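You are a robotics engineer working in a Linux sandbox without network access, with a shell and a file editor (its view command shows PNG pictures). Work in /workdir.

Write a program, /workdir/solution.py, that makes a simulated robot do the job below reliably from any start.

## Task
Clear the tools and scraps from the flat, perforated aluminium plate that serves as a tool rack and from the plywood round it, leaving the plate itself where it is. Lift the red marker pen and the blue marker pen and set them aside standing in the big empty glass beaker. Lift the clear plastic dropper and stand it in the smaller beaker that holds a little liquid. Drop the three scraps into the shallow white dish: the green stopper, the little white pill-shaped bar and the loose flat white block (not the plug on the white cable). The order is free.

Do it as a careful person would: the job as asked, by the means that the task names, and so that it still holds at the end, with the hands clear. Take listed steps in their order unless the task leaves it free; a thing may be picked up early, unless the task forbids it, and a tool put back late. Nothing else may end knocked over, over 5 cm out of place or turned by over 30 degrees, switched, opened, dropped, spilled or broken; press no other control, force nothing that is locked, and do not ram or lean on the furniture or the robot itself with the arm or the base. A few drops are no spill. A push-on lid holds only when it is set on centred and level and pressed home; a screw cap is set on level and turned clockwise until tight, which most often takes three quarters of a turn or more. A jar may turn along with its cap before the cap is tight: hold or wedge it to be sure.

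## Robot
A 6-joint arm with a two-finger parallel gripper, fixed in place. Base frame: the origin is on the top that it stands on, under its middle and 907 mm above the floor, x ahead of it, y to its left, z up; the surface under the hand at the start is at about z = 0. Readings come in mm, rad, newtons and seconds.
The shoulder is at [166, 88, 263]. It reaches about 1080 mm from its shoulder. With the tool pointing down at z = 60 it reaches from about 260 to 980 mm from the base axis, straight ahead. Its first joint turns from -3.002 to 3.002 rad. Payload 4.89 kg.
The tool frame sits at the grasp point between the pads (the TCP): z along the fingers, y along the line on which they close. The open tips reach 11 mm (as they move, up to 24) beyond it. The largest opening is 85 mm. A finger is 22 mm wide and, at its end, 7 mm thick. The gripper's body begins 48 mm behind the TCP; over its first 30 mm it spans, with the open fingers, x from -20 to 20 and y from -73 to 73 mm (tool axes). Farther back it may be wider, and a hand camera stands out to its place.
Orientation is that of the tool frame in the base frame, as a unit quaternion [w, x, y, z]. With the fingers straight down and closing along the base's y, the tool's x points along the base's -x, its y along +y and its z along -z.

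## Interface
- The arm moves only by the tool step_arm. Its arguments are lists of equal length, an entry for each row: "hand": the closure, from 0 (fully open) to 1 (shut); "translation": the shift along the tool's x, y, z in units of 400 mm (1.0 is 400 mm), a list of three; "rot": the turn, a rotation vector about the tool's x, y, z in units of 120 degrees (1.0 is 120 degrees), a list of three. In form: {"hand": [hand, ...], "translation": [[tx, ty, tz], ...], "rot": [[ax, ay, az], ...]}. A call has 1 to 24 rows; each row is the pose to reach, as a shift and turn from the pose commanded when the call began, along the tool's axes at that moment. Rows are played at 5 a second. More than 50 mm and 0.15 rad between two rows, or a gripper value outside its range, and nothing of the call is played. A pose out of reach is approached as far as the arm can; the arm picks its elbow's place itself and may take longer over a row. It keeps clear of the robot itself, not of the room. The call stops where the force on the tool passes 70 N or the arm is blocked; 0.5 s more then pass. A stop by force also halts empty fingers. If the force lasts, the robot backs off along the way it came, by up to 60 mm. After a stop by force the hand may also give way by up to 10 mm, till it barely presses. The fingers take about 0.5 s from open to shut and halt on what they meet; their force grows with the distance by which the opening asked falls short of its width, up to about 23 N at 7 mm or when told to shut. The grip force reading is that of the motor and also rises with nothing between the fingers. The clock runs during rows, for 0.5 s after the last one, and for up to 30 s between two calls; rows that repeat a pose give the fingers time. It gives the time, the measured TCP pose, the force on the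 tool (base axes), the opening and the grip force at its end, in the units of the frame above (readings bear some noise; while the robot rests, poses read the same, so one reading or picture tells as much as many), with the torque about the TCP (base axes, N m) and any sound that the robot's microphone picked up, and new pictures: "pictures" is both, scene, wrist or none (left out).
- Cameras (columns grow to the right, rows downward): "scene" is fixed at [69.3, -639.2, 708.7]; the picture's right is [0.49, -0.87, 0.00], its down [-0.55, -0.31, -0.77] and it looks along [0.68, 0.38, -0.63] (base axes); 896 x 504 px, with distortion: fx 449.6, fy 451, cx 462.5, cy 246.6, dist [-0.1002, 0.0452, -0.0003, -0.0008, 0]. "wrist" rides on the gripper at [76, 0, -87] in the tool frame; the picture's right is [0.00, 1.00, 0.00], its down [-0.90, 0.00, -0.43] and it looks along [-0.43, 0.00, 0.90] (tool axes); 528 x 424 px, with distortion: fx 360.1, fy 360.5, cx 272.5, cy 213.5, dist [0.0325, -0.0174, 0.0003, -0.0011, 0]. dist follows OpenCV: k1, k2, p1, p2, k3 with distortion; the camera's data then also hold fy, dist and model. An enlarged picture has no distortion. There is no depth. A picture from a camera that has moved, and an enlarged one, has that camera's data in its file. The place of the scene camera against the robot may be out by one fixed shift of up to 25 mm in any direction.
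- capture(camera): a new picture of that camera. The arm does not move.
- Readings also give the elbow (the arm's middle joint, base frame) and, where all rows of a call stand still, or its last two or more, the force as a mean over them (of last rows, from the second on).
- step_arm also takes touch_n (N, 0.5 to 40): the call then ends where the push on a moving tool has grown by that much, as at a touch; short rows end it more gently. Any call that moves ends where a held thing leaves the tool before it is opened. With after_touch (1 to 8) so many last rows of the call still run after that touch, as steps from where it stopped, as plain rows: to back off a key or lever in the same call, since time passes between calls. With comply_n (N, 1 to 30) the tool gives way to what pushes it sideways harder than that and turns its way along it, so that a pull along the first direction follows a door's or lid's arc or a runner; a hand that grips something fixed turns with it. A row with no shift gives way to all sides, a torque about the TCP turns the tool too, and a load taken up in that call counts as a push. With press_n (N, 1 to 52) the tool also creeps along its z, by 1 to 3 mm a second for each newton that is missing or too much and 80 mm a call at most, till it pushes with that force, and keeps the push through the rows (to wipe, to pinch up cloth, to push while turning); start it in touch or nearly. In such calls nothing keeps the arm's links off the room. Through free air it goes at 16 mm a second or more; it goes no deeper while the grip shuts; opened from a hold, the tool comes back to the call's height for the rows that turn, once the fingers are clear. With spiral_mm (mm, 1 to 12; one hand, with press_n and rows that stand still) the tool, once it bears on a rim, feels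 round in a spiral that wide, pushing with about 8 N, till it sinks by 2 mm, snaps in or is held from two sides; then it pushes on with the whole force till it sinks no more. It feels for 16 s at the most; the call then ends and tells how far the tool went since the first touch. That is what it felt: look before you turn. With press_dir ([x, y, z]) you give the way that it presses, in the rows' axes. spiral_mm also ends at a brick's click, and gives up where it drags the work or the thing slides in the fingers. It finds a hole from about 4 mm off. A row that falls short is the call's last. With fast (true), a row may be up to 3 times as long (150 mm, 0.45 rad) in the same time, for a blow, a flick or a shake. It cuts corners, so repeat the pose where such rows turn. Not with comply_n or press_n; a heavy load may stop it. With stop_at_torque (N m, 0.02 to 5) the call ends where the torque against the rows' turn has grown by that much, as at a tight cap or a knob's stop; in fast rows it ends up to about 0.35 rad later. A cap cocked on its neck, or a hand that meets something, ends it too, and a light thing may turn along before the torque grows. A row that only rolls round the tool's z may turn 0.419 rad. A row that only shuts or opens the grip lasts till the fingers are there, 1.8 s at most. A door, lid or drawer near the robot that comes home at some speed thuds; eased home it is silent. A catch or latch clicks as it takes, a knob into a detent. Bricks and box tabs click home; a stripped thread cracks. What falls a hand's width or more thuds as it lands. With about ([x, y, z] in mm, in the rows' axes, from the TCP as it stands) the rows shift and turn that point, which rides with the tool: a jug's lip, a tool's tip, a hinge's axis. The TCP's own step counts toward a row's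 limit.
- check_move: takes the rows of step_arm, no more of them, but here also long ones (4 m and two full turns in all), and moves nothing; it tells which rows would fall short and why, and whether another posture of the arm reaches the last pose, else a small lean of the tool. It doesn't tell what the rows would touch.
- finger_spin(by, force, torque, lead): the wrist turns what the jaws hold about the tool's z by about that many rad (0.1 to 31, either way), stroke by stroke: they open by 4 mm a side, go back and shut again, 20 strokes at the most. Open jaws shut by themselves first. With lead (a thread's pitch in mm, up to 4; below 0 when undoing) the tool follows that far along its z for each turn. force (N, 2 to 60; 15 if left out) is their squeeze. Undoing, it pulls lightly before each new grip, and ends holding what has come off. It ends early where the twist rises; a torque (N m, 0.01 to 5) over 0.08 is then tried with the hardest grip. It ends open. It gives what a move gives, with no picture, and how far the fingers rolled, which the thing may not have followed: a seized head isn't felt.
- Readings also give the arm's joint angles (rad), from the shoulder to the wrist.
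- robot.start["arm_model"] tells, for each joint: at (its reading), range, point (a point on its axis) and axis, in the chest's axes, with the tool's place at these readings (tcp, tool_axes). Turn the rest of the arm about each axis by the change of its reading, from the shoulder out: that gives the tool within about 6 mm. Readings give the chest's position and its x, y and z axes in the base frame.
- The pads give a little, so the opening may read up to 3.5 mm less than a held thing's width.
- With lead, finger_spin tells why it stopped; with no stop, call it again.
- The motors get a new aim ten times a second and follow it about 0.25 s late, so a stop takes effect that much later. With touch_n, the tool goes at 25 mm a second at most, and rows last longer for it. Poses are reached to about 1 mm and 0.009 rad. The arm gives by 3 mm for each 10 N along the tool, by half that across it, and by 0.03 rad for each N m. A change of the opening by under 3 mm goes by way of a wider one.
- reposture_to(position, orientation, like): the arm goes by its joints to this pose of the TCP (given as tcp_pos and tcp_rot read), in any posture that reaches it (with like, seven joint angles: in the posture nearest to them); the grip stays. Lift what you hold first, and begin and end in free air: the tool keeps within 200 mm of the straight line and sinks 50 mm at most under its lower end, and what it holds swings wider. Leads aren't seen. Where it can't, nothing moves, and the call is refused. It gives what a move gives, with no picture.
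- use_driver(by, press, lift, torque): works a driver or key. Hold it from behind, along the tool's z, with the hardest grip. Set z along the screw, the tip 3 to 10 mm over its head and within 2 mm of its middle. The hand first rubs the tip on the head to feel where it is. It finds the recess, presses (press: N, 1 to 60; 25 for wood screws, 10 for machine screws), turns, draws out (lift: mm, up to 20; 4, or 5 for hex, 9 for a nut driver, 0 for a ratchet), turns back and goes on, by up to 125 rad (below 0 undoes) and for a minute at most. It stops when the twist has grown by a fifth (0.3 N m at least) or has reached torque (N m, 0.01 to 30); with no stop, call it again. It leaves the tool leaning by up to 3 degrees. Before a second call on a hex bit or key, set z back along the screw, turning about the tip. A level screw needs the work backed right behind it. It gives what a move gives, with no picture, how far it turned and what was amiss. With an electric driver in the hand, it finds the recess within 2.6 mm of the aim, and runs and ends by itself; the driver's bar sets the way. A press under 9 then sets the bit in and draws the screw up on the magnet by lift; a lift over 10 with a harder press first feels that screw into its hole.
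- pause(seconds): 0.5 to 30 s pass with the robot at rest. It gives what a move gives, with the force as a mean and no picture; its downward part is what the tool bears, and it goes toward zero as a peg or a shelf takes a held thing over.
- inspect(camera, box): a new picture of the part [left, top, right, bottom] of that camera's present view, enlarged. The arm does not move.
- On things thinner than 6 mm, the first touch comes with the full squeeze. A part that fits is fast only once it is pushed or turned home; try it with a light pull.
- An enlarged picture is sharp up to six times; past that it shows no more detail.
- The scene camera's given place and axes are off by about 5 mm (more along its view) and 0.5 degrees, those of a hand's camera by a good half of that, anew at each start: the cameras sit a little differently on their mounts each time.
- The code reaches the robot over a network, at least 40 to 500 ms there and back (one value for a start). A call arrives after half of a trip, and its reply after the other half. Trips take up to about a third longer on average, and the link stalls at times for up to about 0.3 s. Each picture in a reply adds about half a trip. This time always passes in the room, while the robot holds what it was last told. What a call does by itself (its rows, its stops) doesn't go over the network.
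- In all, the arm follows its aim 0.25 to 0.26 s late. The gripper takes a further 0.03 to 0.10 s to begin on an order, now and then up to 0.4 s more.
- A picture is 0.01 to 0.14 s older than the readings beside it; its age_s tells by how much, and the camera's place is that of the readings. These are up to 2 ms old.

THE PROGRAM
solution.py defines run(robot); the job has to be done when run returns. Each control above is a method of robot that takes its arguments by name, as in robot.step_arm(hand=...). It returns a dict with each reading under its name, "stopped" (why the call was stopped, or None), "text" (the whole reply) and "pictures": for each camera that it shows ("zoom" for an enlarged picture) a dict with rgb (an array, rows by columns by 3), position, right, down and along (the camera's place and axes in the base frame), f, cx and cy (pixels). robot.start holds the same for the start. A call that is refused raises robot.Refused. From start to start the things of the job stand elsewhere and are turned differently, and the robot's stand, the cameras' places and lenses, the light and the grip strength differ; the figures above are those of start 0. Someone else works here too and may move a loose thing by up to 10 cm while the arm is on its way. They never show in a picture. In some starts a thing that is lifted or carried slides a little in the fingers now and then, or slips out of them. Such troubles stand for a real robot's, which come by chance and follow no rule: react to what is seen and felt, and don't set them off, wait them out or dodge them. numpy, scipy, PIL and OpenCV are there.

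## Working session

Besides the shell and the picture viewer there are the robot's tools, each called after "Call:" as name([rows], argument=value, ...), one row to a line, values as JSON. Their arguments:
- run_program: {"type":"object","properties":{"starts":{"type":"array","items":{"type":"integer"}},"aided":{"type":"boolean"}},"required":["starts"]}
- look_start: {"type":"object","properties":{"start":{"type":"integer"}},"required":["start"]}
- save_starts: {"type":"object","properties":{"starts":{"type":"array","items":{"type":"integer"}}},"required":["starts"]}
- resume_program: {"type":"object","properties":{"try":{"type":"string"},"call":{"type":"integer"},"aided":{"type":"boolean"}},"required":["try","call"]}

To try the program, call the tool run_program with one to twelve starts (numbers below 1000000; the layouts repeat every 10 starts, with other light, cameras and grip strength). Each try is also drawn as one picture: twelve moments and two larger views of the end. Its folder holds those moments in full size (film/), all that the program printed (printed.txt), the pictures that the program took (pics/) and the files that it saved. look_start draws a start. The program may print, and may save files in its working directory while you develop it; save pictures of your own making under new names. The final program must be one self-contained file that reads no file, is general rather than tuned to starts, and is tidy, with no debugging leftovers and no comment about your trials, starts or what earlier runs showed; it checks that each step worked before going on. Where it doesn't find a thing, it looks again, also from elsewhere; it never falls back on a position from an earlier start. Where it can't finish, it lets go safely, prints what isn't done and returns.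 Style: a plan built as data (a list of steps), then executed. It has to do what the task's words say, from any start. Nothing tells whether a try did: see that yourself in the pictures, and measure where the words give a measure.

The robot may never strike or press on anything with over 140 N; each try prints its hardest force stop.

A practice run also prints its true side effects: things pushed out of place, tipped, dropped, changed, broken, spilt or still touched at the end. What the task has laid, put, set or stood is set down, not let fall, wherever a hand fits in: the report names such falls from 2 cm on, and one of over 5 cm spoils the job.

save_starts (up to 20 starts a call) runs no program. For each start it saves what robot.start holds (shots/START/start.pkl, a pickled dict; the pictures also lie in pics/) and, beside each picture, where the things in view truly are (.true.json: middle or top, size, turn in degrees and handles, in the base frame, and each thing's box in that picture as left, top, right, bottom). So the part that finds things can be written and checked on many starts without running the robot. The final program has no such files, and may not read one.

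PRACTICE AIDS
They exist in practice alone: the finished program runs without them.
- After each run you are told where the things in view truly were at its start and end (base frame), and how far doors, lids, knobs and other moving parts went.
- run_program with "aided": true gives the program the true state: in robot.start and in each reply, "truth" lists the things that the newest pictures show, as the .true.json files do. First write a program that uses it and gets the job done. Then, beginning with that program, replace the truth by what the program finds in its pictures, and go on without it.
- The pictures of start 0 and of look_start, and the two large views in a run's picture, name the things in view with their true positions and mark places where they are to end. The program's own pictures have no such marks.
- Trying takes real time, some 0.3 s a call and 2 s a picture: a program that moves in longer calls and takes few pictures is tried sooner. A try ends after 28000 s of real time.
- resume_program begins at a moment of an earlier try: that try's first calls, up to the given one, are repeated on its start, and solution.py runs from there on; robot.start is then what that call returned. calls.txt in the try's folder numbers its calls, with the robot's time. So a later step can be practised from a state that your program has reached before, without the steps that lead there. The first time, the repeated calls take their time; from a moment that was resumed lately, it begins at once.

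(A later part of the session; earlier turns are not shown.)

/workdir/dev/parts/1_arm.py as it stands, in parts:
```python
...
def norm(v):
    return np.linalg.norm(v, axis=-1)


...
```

Call:
run_program(starts=[5315,5316,5317,5318,5319])

```text
start 5315: the program ran to its end; ended at 628 s after 358 calls; force stops 0; side effects: none; picture: runs/018_start5315/film.png
truly, at the start (base frame, mm): marker pen middle [788.0, -84.0, 20.0], turned 61.0 degrees; lab beaker middle [442.0, -264.0, 48.0], turned -127.0 degrees; marker pen middle [887.0, -242.0, 21.0], turned 48.0 degrees; dropper middle [776.0, -174.0, 7.0], turned 45.0 degrees; small beaker middle [411.0, -494.0, 37.0], turned 173.0 degrees; green tube stopper middle [798.0, -247.0, 10.0], turned -40.0 degrees; weighing boat middle [716.0, -358.0, 10.0], turned 45.0 degrees; white ptfe spacer middle [637.0, -166.0, 4.0], turned -31.0 degrees; large stir bar middle [840.0, -184.0, 16.0], turned 144.0 degrees; vial cap middle [517.0, -22.0, 65.0], turned -45.0 degrees; vial cap middle [504.0, -10.0, 65.0], turned -45.0 degrees; sample vial middle [517.0, -22.0, 49.0], turned -45.0 degrees; aluminum vial block middle [516.0, -61.0, 33.0], turned -45.0 degrees; sample vial middle [504.0, -10.0, 49.0], turned -45.0 degrees; open vial middle [406.0, 32.0, 58.0], turned -45.0 degrees; open vial middle [426.0, 51.0, 58.0], turned -45.0 degrees
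truly, at the end (base frame, mm): marker pen middle [434.0, -275.0, 70.0], turned 42.0 degrees; lab beaker middle [444.0, -266.0, 48.0], turned -127.0 degrees; marker pen middle [461.0, -278.0, 72.0], turned -155.0 degrees; dropper middle [397.0, -505.0, 72.0], turned 36.0 degrees; small beaker middle [411.0, -494.0, 37.0], turned 173.0 degrees; green tube stopper middle [690.0, -369.0, 14.0], turned -117.0 degrees; weighing boat middle [716.0, -358.0, 10.0], turned 45.0 degrees; white ptfe spacer middle [732.0, -368.0, 8.0], turned -27.0 degrees; large stir bar middle [710.0, -332.0, 8.0], turned 154.0 degrees; white data connector middle [623.0, -392.0, 4.0], turned -40.0 degrees
All things are in their places.

start 5316: the program ran to its end; ended at 499 s after 317 calls; force stops 0; side effects: none; picture: runs/018_start5316/film.png
truly, at the start (base frame, mm): marker pen middle [705.0, -124.0, 9.0], turned -120.0 degrees; lab beaker middle [229.0, -326.0, 48.0], turned -4.0 degrees; marker pen middle [879.0, -306.0, 21.0], turned 45.0 degrees; dropper middle [672.0, -214.0, 7.0], turned -43.0 degrees; small beaker middle [484.0, -628.0, 37.0], turned 175.0 degrees; green tube stopper middle [863.0, -240.0, 22.0], turned -45.0 degrees; weighing boat middle [693.0, -424.0, 10.0], turned -45.0 degrees; white ptfe spacer middle [643.0, -241.0, 4.0], turned -38.0 degrees; large stir bar middle [854.0, -369.0, 4.0], turned 92.0 degrees
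truly, at the end (base frame, mm): marker pen middle [217.0, -317.0, 70.0], turned -168.0 degrees; lab beaker middle [229.0, -326.0, 48.0], turned -3.0 degrees; marker pen middle [223.0, -336.0, 69.0], turned 12.0 degrees; dropper middle [475.0, -644.0, 72.0], turned 60.0 degrees; small beaker middle [484.0, -628.0, 37.0], turned 175.0 degrees; green tube stopper middle [667.0, -431.0, 14.0], turned -122.0 degrees; weighing boat middle [693.0, -424.0, 10.0], turned -45.0 degrees; white ptfe spacer middle [711.0, -436.0, 8.0], turned -31.0 degrees; large stir bar middle [686.0, -399.0, 8.0], turned 148.0 degrees; white data connector middle [623.0, -463.0, 4.0], turned -40.0 degrees
truly, parts that move: syringe plunger slides from 0 (shut) to 30 (open) mm: 0 at the start, 0 to 0 on the way, 0 at the end
All things are in their places.

start 5317: the program ran to its end; ended at 514 s after 339 calls; force stops 0; side effects: none; picture: runs/018_start5317/film.png
truly, at the start (base frame, mm): marker pen middle [589.0, -227.0, 9.0], turned -13.0 degrees; lab beaker middle [308.0, -339.0, 48.0], turned -177.0 degrees; marker pen middle [839.0, -331.0, 15.0], turned -114.0 degrees; dropper middle [731.0, -132.0, 3.0], turned 71.0 degrees; small beaker middle [522.0, -380.0, 37.0], turned 22.0 degrees; green tube stopper middle [871.0, -230.0, 22.0], turned 168.0 degrees; weighing boat middle [728.0, -389.0, 10.0], turned -45.0 degrees; white ptfe spacer middle [790.0, -123.0, 4.0], turned -121.0 degrees; large stir bar middle [818.0, -254.0, 4.0], turned -145.0 degrees; white data connector middle [659.0, -427.0, 4.0], turned -40.0 degrees
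truly, at the end (base frame, mm): marker pen middle [294.0, -343.0, 70.0], turned 9.0 degrees; lab beaker middle [308.0, -338.0, 48.0], turned -177.0 degrees; marker pen middle [305.0, -321.0, 72.0], turned -161.0 degrees; dropper middle [509.0, -397.0, 70.0], turned 42.0 degrees; small beaker middle [522.0, -380.0, 37.0], turned 22.0 degrees; green tube stopper middle [703.0, -397.0, 14.0], turned 61.0 degrees; weighing boat middle [729.0, -389.0, 10.0], turned -45.0 degrees; white ptfe spacer middle [745.0, -399.0, 8.0], turned 152.0 degrees; large stir bar middle [722.0, -365.0, 8.0], turned 151.0 degrees; white data connector middle [659.0, -427.0, 4.0], turned -40.0 degrees; white data cable middle [731.0, -237.0, 6.0]; aluminum vial block middle [552.0, -96.0, 33.0], turned -45.0 degrees; vial cap middle [552.0, -58.0, 65.0], turned -45.0 degrees
All things are in their places.

start 5318: the program ran to its end; ended at 484 s after 320 calls; force stops 0; side effects: none; picture: runs/018_start5318/film.png
truly, at the start (base frame, mm): marker pen middle [679.0, -98.0, 9.0], turned -150.0 degrees; lab beaker middle [549.0, -568.0, 48.0], turned -130.0 degrees; marker pen middle [844.0, -271.0, 21.0], turned 45.0 degrees; dropper middle [574.0, -159.0, 12.0], turned -173.0 degrees; small beaker middle [286.0, -383.0, 37.0], turned 23.0 degrees; green tube stopper middle [827.0, -205.0, 22.0], turned -45.0 degrees; weighing boat middle [658.0, -389.0, 10.0], turned -45.0 degrees; white ptfe spacer middle [692.0, -280.0, 4.0], turned 2.0 degrees; large stir bar middle [750.0, -314.0, 4.0], turned 58.0 degrees; vial cap middle [481.0, -58.0, 65.0], turned -45.0 degrees; vial cap middle [468.0, -45.0, 65.0], turned -45.0 degrees; sample vial middle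 [481.0, -58.0, 49.0], turned -45.0 degrees; aluminum vial block middle [481.0, -96.0, 33.0], turned -45.0 degrees; sample vial middle [468.0, -45.0, 49.0], turned -45.0 degrees; open vial middle [371.0, -3.0, 58.0], turned -45.0 degrees; open vial middle [390.0, 16.0, 58.0], turned -45.0 degrees
truly, at the end (base frame, mm): marker pen middle [532.0, -568.0, 71.0], turned 48.0 degrees; lab beaker middle [549.0, -568.0, 48.0], turned -130.0 degrees; marker pen middle [546.0, -581.0, 68.0], turned 40.0 degrees; dropper middle [266.0, -385.0, 71.0], turned -5.0 degrees; small beaker middle [286.0, -383.0, 37.0], turned 23.0 degrees; green tube stopper middle [632.0, -397.0, 14.0], turned -120.0 degrees; weighing boat middle [658.0, -389.0, 10.0], turned -45.0 degrees; white ptfe spacer middle [675.0, -400.0, 8.0], turned -31.0 degrees; large stir bar middle [650.0, -364.0, 8.0], turned 149.0 degrees
All things are in their places.

start 5319: the program ran to its end; ended at 526 s after 315 calls; force stops 0; side effects: none; picture: runs/018_start5319/film.png
truly, at the start (base frame, mm): marker pen middle [714.0, -208.0, 13.0], turned 106.0 degrees; lab beaker middle [357.0, -418.0, 48.0], turned -145.0 degrees; marker pen middle [816.0, -373.0, 16.0], turned -145.0 degrees; dropper middle [636.0, -357.0, 5.0], turned 17.0 degrees; small beaker middle [477.0, -533.0, 37.0], turned 42.0 degrees; green tube stopper middle [896.0, -243.0, 10.0], turned -41.0 degrees; weighing boat middle [693.0, -425.0, 10.0], turned -45.0 degrees; white ptfe spacer middle [768.0, -336.0, 4.0], turned -91.0 degrees; large stir bar middle [789.0, -296.0, 4.0], turned -124.0 degrees
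truly, at the end (base frame, mm): marker pen middle [375.0, -422.0, 72.0], turned 104.0 degrees; lab beaker middle [357.0, -418.0, 48.0], turned -145.0 degrees; marker pen middle [354.0, -408.0, 69.0], turned -90.0 degrees; dropper middle [461.0, -546.0, 71.0], turned 50.0 degrees; small beaker middle [477.0, -533.0, 37.0], turned 42.0 degrees; green tube stopper middle [666.0, -431.0, 14.0], turned -122.0 degrees; weighing boat middle [693.0, -425.0, 10.0], turned -45.0 degrees; white ptfe spacer middle [708.0, -435.0, 8.0], turned -32.0 degrees; large stir bar middle [686.0, -399.0, 8.0], turned -30.0 degrees; white data connector middle [623.0, -463.0, 4.0], turned -40.0 degrees
All things are in their places.
```

```bash
cd /workdir/runs; python - <<'EOF'
import glob,re
for d in sorted(glob.glob('01[78]_start*')):
    L=[l.split() for l in open(d+'/calls.txt') if l[0].isdigit()]
    s=''.join({'step_arm':'S','check_move':'k','capture':'C'}.get(l[3],'?') for l in L)
    print(d,len(s)); print('  ',s.replace('kSSC','o').replace('kSC','o'))
EOF
cat 01[5678]_start*/printed.txt | sort | uniq -c; cmp /workdir/solution.py 018_start5319/solution.py && cmp /workdir/solution.py 015_start100/solution.py && echo same
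```

```text
017_start5310 401
   oooooooooSoooSoSSSSSSoSSSSSSoSoooSoSSSSSSSoSSSSSSoSoooSSoooSoSSSSSSokSoooSSSSSSSooooSoooSoSSSSSSokSoooSSSSokSoooSSSSSkSSSSSSSoooSoSSSSSSSokSoookSoooSSSSSSSooooSoooSoSSSSSSoSSSSSSoSoooSoSSSSSSokSoooSSSSSSSSooooooooooooo
017_start5311 318
   oooooooooSoooSoSSSSSSoSSSSSSoSoooSoSSSSSSSoSSSSSSoSoooSoSSSSSSSoSSSSSSoSoooSoSSSSSSokSoooSSSSSSSooooSoooSSoooSoSSSSSSSokSoooSSSSSSSooooSoooSoSSSSSSokSSSSSSSSSooooooooooooo
017_start5312 337
   oooooooooSoooSoSSSSSSoSSSSSSoSoooSoSSSSSSoSSSSSSoSoooSSoooSoSSSSSSokSoooSSSSSSSooooSoooSoSSSSSSokSoooSSSSSSSSooooSoooSoSSSSSSokSoooSSSSSSSooooSoooSSoooSoSSSSSSSoSSSSSSoooooooooo
017_start5313 318
   oooooooooSoooSoSSSSSSSoSSSSSSoSoooSoSSSSSSSoSSSSSSoSoooSoSSSSSSoSSSSSSoSoooSoSSSSSSokSoooSSSSSSSooooSoooSoSSSSSSSokSoooSSSSSSSSooooSoooSoSSSSSSSokSoooSSSSSSSooooooooooooo
017_start5314 337
   oooooooooSoooSoSSSSSSoSSSSSSoSoooSoSSSSSSoSSSSSSoSoooSoSSSSSSSoSSSSSSoSoooSoSSSSSSSSoooSoSSSSSSokSoooSSSSSSSooooSoooSoSSSSSSSokSoooSSSSSSSooooSoooSoSSSSSSokSoooSSSSSSSSooooooooooooo
018_start5315 358
   oooooooooSoooSoSSSSSSoSSSSSSoSoooSoSSSSSSSoSSSSSSoSoooSoSSSSSSoSSSSSSoSoooSoSSSSSSSSoooSoSSSSSSokSoooSSSSSSSooooSoooSoSSSSSSokSoooSSSSSSSooooSoooSoSSSSSSSSoooSoSSSSSSokSoooSSSSSSSSooooooooooooo
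018_start5316 317
   oooooooooSoooSoSSSSSSoSSSSSSoSoooSoSSSSSSoSSSSSSoSoooSoSSSSSSSoSSSSSSoSoooSoSSSSSSokSoooSSSSSSSooooSoooSoSSSSSSokSoooSSSSSSSSooooSoooSoSSSSSSSokSoooSSSSSSSooooooooooooo
018_start5317 339
   oooooooooSoooSoSSSSSSoSSSSSSoSoooSoSSSSSSSoSSSSSSoSoooSoSSSSSSoSSSSSSoSoooSoSSSSSSSSoooSoSSSSSSokSoooSSSSSSSooooSoooSoSSSSSSSokSoooSSSSSSSooooSoooSoSSSSSSokSoooSSSSSSSSooooooooooooo
018_start5318 320
   oooooooooSoooSoSSSSSSoSSSSSSoSoooSoSSSSSSSoSSSSSSoSoooSoSSSSSSSoSSSSSSoSoooSoSSSSSSokSoooSSSSSSSooooSoooSoSSSSSSokSSoooSSSSSSSSooooSoooSoSSSSSSSokSoooSSSSSSSooooooooooooo
018_start5319 315
   oooooooooSoooSoSSSSSSSoSSSSSSoSoooSoSSSSSSoSSSSSSoSoooSoSSSSSSSoSSSSSoSoooSoSSSSSSokSoooSSSSSSSooooSoooSoSSSSSSokSoooSSSSSSSSooooSoooSoSSSSSSSokSoooSSSSSSSooooooooooooo
     20 All things are in their places.
same
```

View /workdir/runs/017_start5310/film.png

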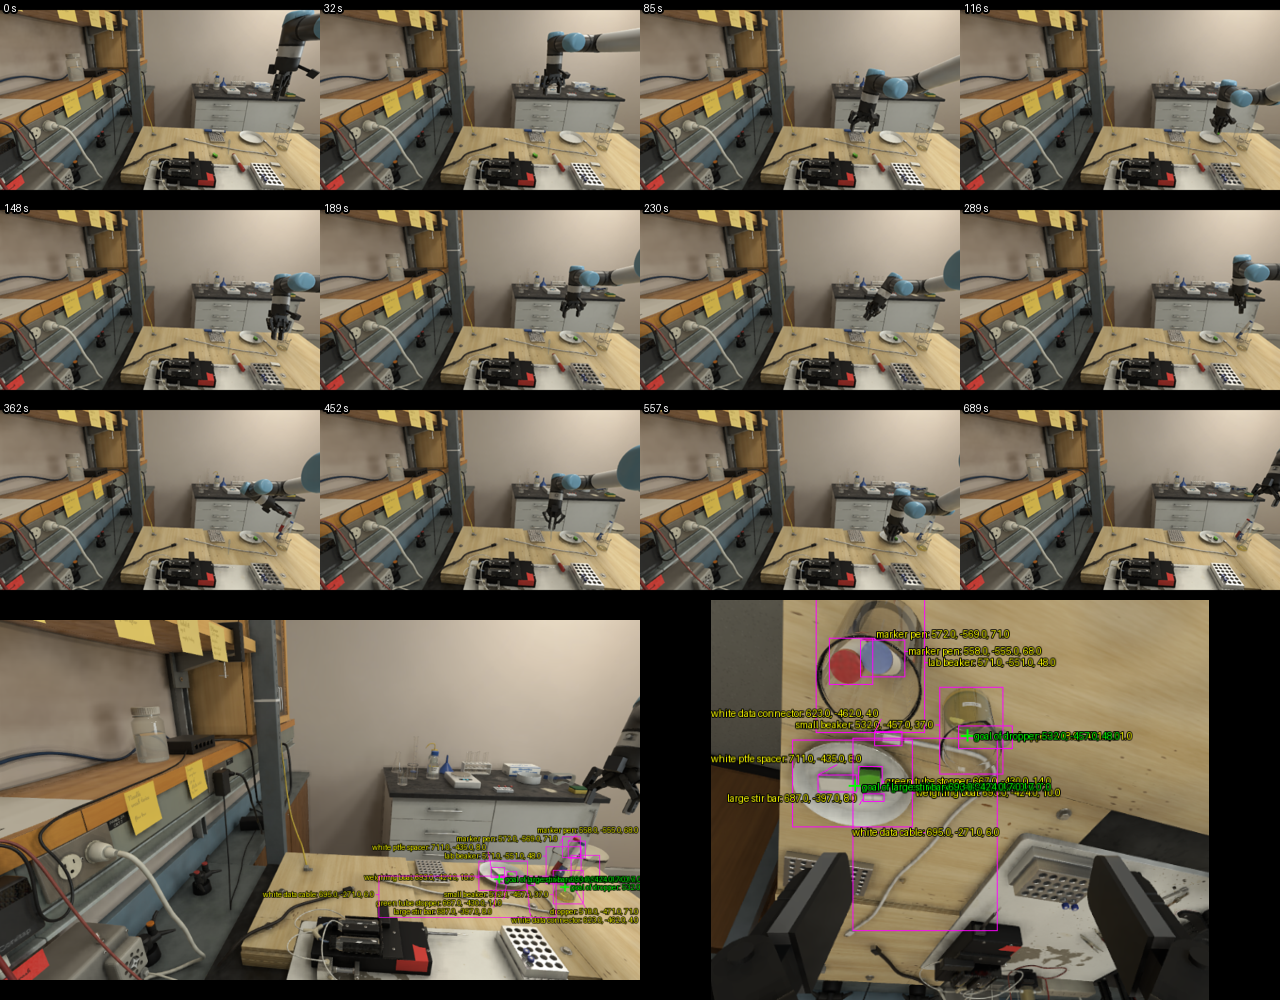

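```bash
cd /workdir/runs; python - <<'EOF'
import glob,re,cv2,numpy as np
rows=[]
for d in sorted(glob.glob('01[5678]_start*')):
    L=[l.split() for l in open(d+'/calls.txt') if l[0].isdigit()]
    s=''.join({'step_arm':'S','check_move':'k','capture':'C'}.get(l[3],'?') for l in L)
    t=np.array([float(l[1]) for l in L]); fs=sorted(glob.glob(d+'/pics/*_wrist.png'))
    pic=lambda i: fs[s[:i+1].count('C')-1]
    for m in re.finditer(r'kS+CkS+CkS+CSkS+(C)(S{4,})(?=kS+CkS+CkS+CS)',s):
        i=m.start(1); n=len(m.group(2))
        print(d,i+1,n,np.round(np.diff(t[i:i+n+1]),1),pic(i)[-13:])
        if '_start53' in d: rows.append((d,i,pic(i)))
    if d.endswith('5314'):
        m=[m for m in re.finditer(r'kS+CkS+CkS+CSkS+(C)(S{4,})',s)]
        for m in m: i=m.start(1); n=len(m.group(2)); print('   ref',i+1,n,np.round(np.diff(t[i:i+n+1]),1),pic(i)[-13:])
EOF
```

```text
016_start109 250 9 [1.1 2.2 2.1 1.  1.8 1.6 3.  1.1 1.6] 279_wrist.png
017_start5314 141 8 [1.1 2.3 2.7 2.1 1.6 1.8 1.2 1.6] 160_wrist.png
   ref 43 6 [1.1 2.1 3.2 2.  1.7 1.4] 047_wrist.png
   ref 75 6 [1.1 2.2 2.8 2.4 1.6 1.4] 085_wrist.png
   ref 107 7 [1.9 2.2 2.9 1.1 2.8 1.5 1.5] 122_wrist.png
   ref 141 8 [1.1 2.3 2.7 2.1 1.6 1.8 1.2 1.6] 160_wrist.png
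   ref 163 6 [1.1 2.2 2.6 2.  1.6 2. ] 184_wrist.png
   ref 216 7 [1.1 2.2 2.4 1.  1.8 1.6 2. ] 243_wrist.png
   ref 270 6 [1.1 2.2 3.  2.5 1.6 2. ] 300_wrist.png
018_start5315 143 8 [1.5 2.5 3.1 2.5 2.  2.2 1.5 1.9] 163_wrist.png
018_start5315 270 8 [1.6 2.5 3.1 3.1 1.9 2.3 1.5 2. ] 302_wrist.png
018_start5317 142 8 [1.2 2.2 2.7 2.1 1.6 2.9 1.3 1.7] 164_wrist.png
```

```bash
cd /workdir; cp solution.py dev/final_v1.py; cat > solution.py <<'EOF'
import numpy as np
from scipy.spatial.transform import Rotation
def run(robot):
    r = robot.start
    w,x,y,z = r["tcp_rot"]; R = Rotation.from_quat([x,y,z,w]).as_matrix()
    def show(r):
        p=np.array(r["tcp_pos"])
        print(np.round(p,1), "gap", r["finger_gap"], "grip", r["finger_force"], r["contact_force"], r.get("stopped"))
        for t in r.get("truth") or []:
            if "marker" in str(t.get("name")) and "middle" in t and np.linalg.norm(np.array(t["middle"])-p)<120:
                print("    pen in tool", np.round(R.T@(np.array(t["middle"])-p),1), t["middle"])
    show(r); print(np.round(R,2))
    show(robot.capture(camera="wrist") | {k:r[k] for k in ("tcp_pos","finger_gap","finger_force","contact_force")})
    up = R.T@np.array([0,0,1.0])
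    for steps in ([4,8,12,12],[11.7,23.3,35,46.7,58.3,70,70]):
        r = robot.step_arm(hand=[1.0]*len(steps), translation=[(up*s/400).tolist() for s in steps], rot=[[0,0,0]]*len(steps), pictures="wrist")
        show(r)
EOF
```

```text
(no output)
```

Call:
resume_program(try="017_start5314", call=145, aided=true)

```text
start 5314: the program ran to its end; ended at 246 s after 3 calls; force stops 0; side effects: none; picture: runs/019_start5314/film.png
truly, at the start (base frame, mm): marker pen middle [822.0, -172.0, 18.0], turned -107.0 degrees; lab beaker middle [360.0, -380.0, 48.0], turned -17.0 degrees; marker pen middle [915.0, -341.0, 21.0], turned 45.0 degrees; dropper middle [682.0, -264.0, 7.0], turned -62.0 degrees; small beaker middle [393.0, -544.0, 37.0], turned -46.0 degrees; green tube stopper middle [837.0, -409.0, 10.0], turned -164.0 degrees; weighing boat middle [729.0, -459.0, 10.0], turned -45.0 degrees; white ptfe spacer middle [592.0, -337.0, 4.0], turned 145.0 degrees; large stir bar middle [811.0, -374.0, 4.0], turned 68.0 degrees; open vial middle [461.0, -55.0, 58.0], turned -45.0 degrees; open vial middle [442.0, -74.0, 58.0], turned -45.0 degrees; vial cap middle [539.0, -116.0, 65.0], turned -45.0 degrees; vial cap middle [552.0, -128.0, 65.0], turned -45.0 degrees; sample vial middle [539.0, -116.0, 49.0], turned -45.0 degrees; sample vial middle [552.0, -128.0, 49.0], turned -45.0 degrees; washer middle [445.0, -43.0, 14.0], turned -47.0 degrees
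truly, at the end (base frame, mm): marker pen middle [822.0, -172.0, 18.0], turned -107.0 degrees; lab beaker middle [360.0, -380.0, 48.0], turned -17.0 degrees; marker pen middle [911.0, -345.0, 21.0], turned 44.0 degrees; small beaker middle [393.0, -544.0, 37.0], turned -46.0 degrees; green tube stopper middle [702.0, -466.0, 14.0], turned -122.0 degrees; weighing boat middle [729.0, -459.0, 10.0], turned -45.0 degrees; white ptfe spacer middle [744.0, -470.0, 8.0], turned 148.0 degrees; large stir bar middle [722.0, -433.0, 8.0], turned 148.0 degrees; aluminum well plate middle [888.0, -314.0, 6.0], turned -45.0 degrees; white data cable middle [732.0, -307.0, 6.0]; screw middle [796.0, -238.0, 5.0], turned -25.0 degrees; white data connector middle [659.0, -498.0, 4.0], turned -40.0 degrees; white data connector middle [978.0, -138.0, 16.0], turned 30.0 degrees; black power connector middle [979.0, -44.0, 18.0], turned -102.0 degrees; aluminum vial block middle [552.0, -167.0, 33.0], turned -45.0 degrees
[ 872.6 -380.8   39.3] gap 16.5 grip 40.8 [-0.4, -0.8, 0.6] None
[[-0.69 -0.7   0.2 ]
 [-0.67  0.72  0.19]
 [-0.28 -0.01 -0.96]]
[ 872.6 -380.8   39.3] gap 16.5 grip 40.8 [-0.4, -0.8, 0.6] None
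[ 872.1 -381.7   50.5] gap 16.5 grip 41.1 [-0.2, 0.0, -0.4] None
[ 872.3 -381.5  116.3] gap 0.1 grip 32.1 [-0.6, 0.2, -0.4] stopped in row 7: the held thing left the tool; the commanded pose is now the measured one
```

```bash
cd /workdir; cp dev/final_v1.py solution.py; cmp solution.py runs/018_start5319/solution.py && echo restored; cd runs/019_start5314; ls pics | tail; python - <<'EOF'
import glob,cv2,numpy as np
fs=sorted(glob.glob('pics/*_wrist.png'))[-3:]
cv2.imwrite('/tmp/m.png',np.hstack([cv2.imread(f) for f in fs]))
EOF
```

```text
restored
172_wrist.json
172_wrist.png
173_wrist.json
173_wrist.png
174_wrist.json
174_wrist.png
```

View /tmp/m.png

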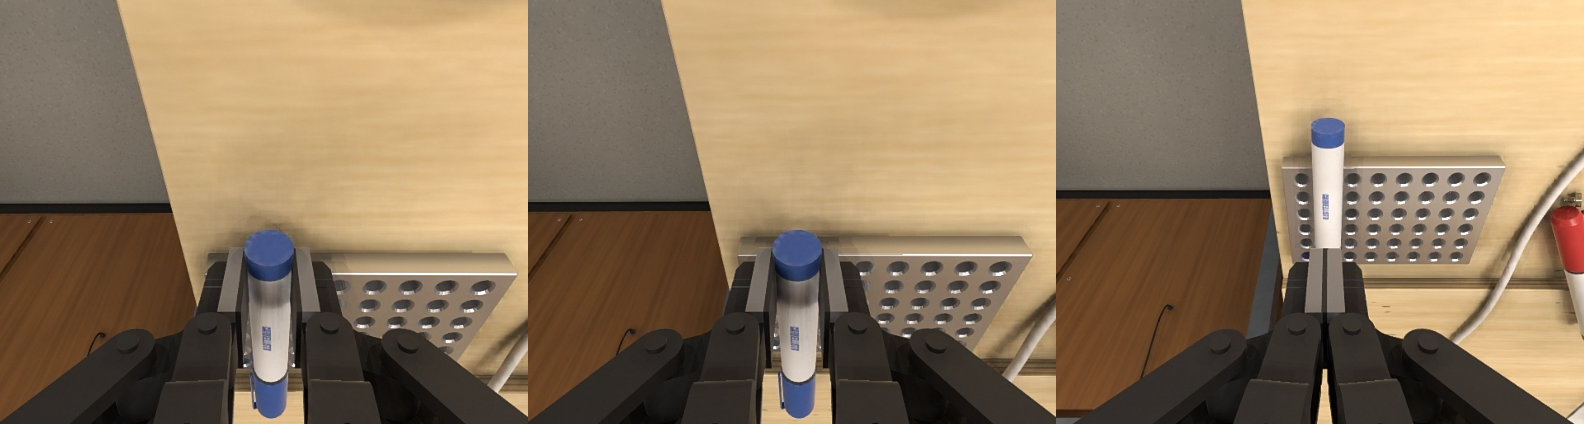

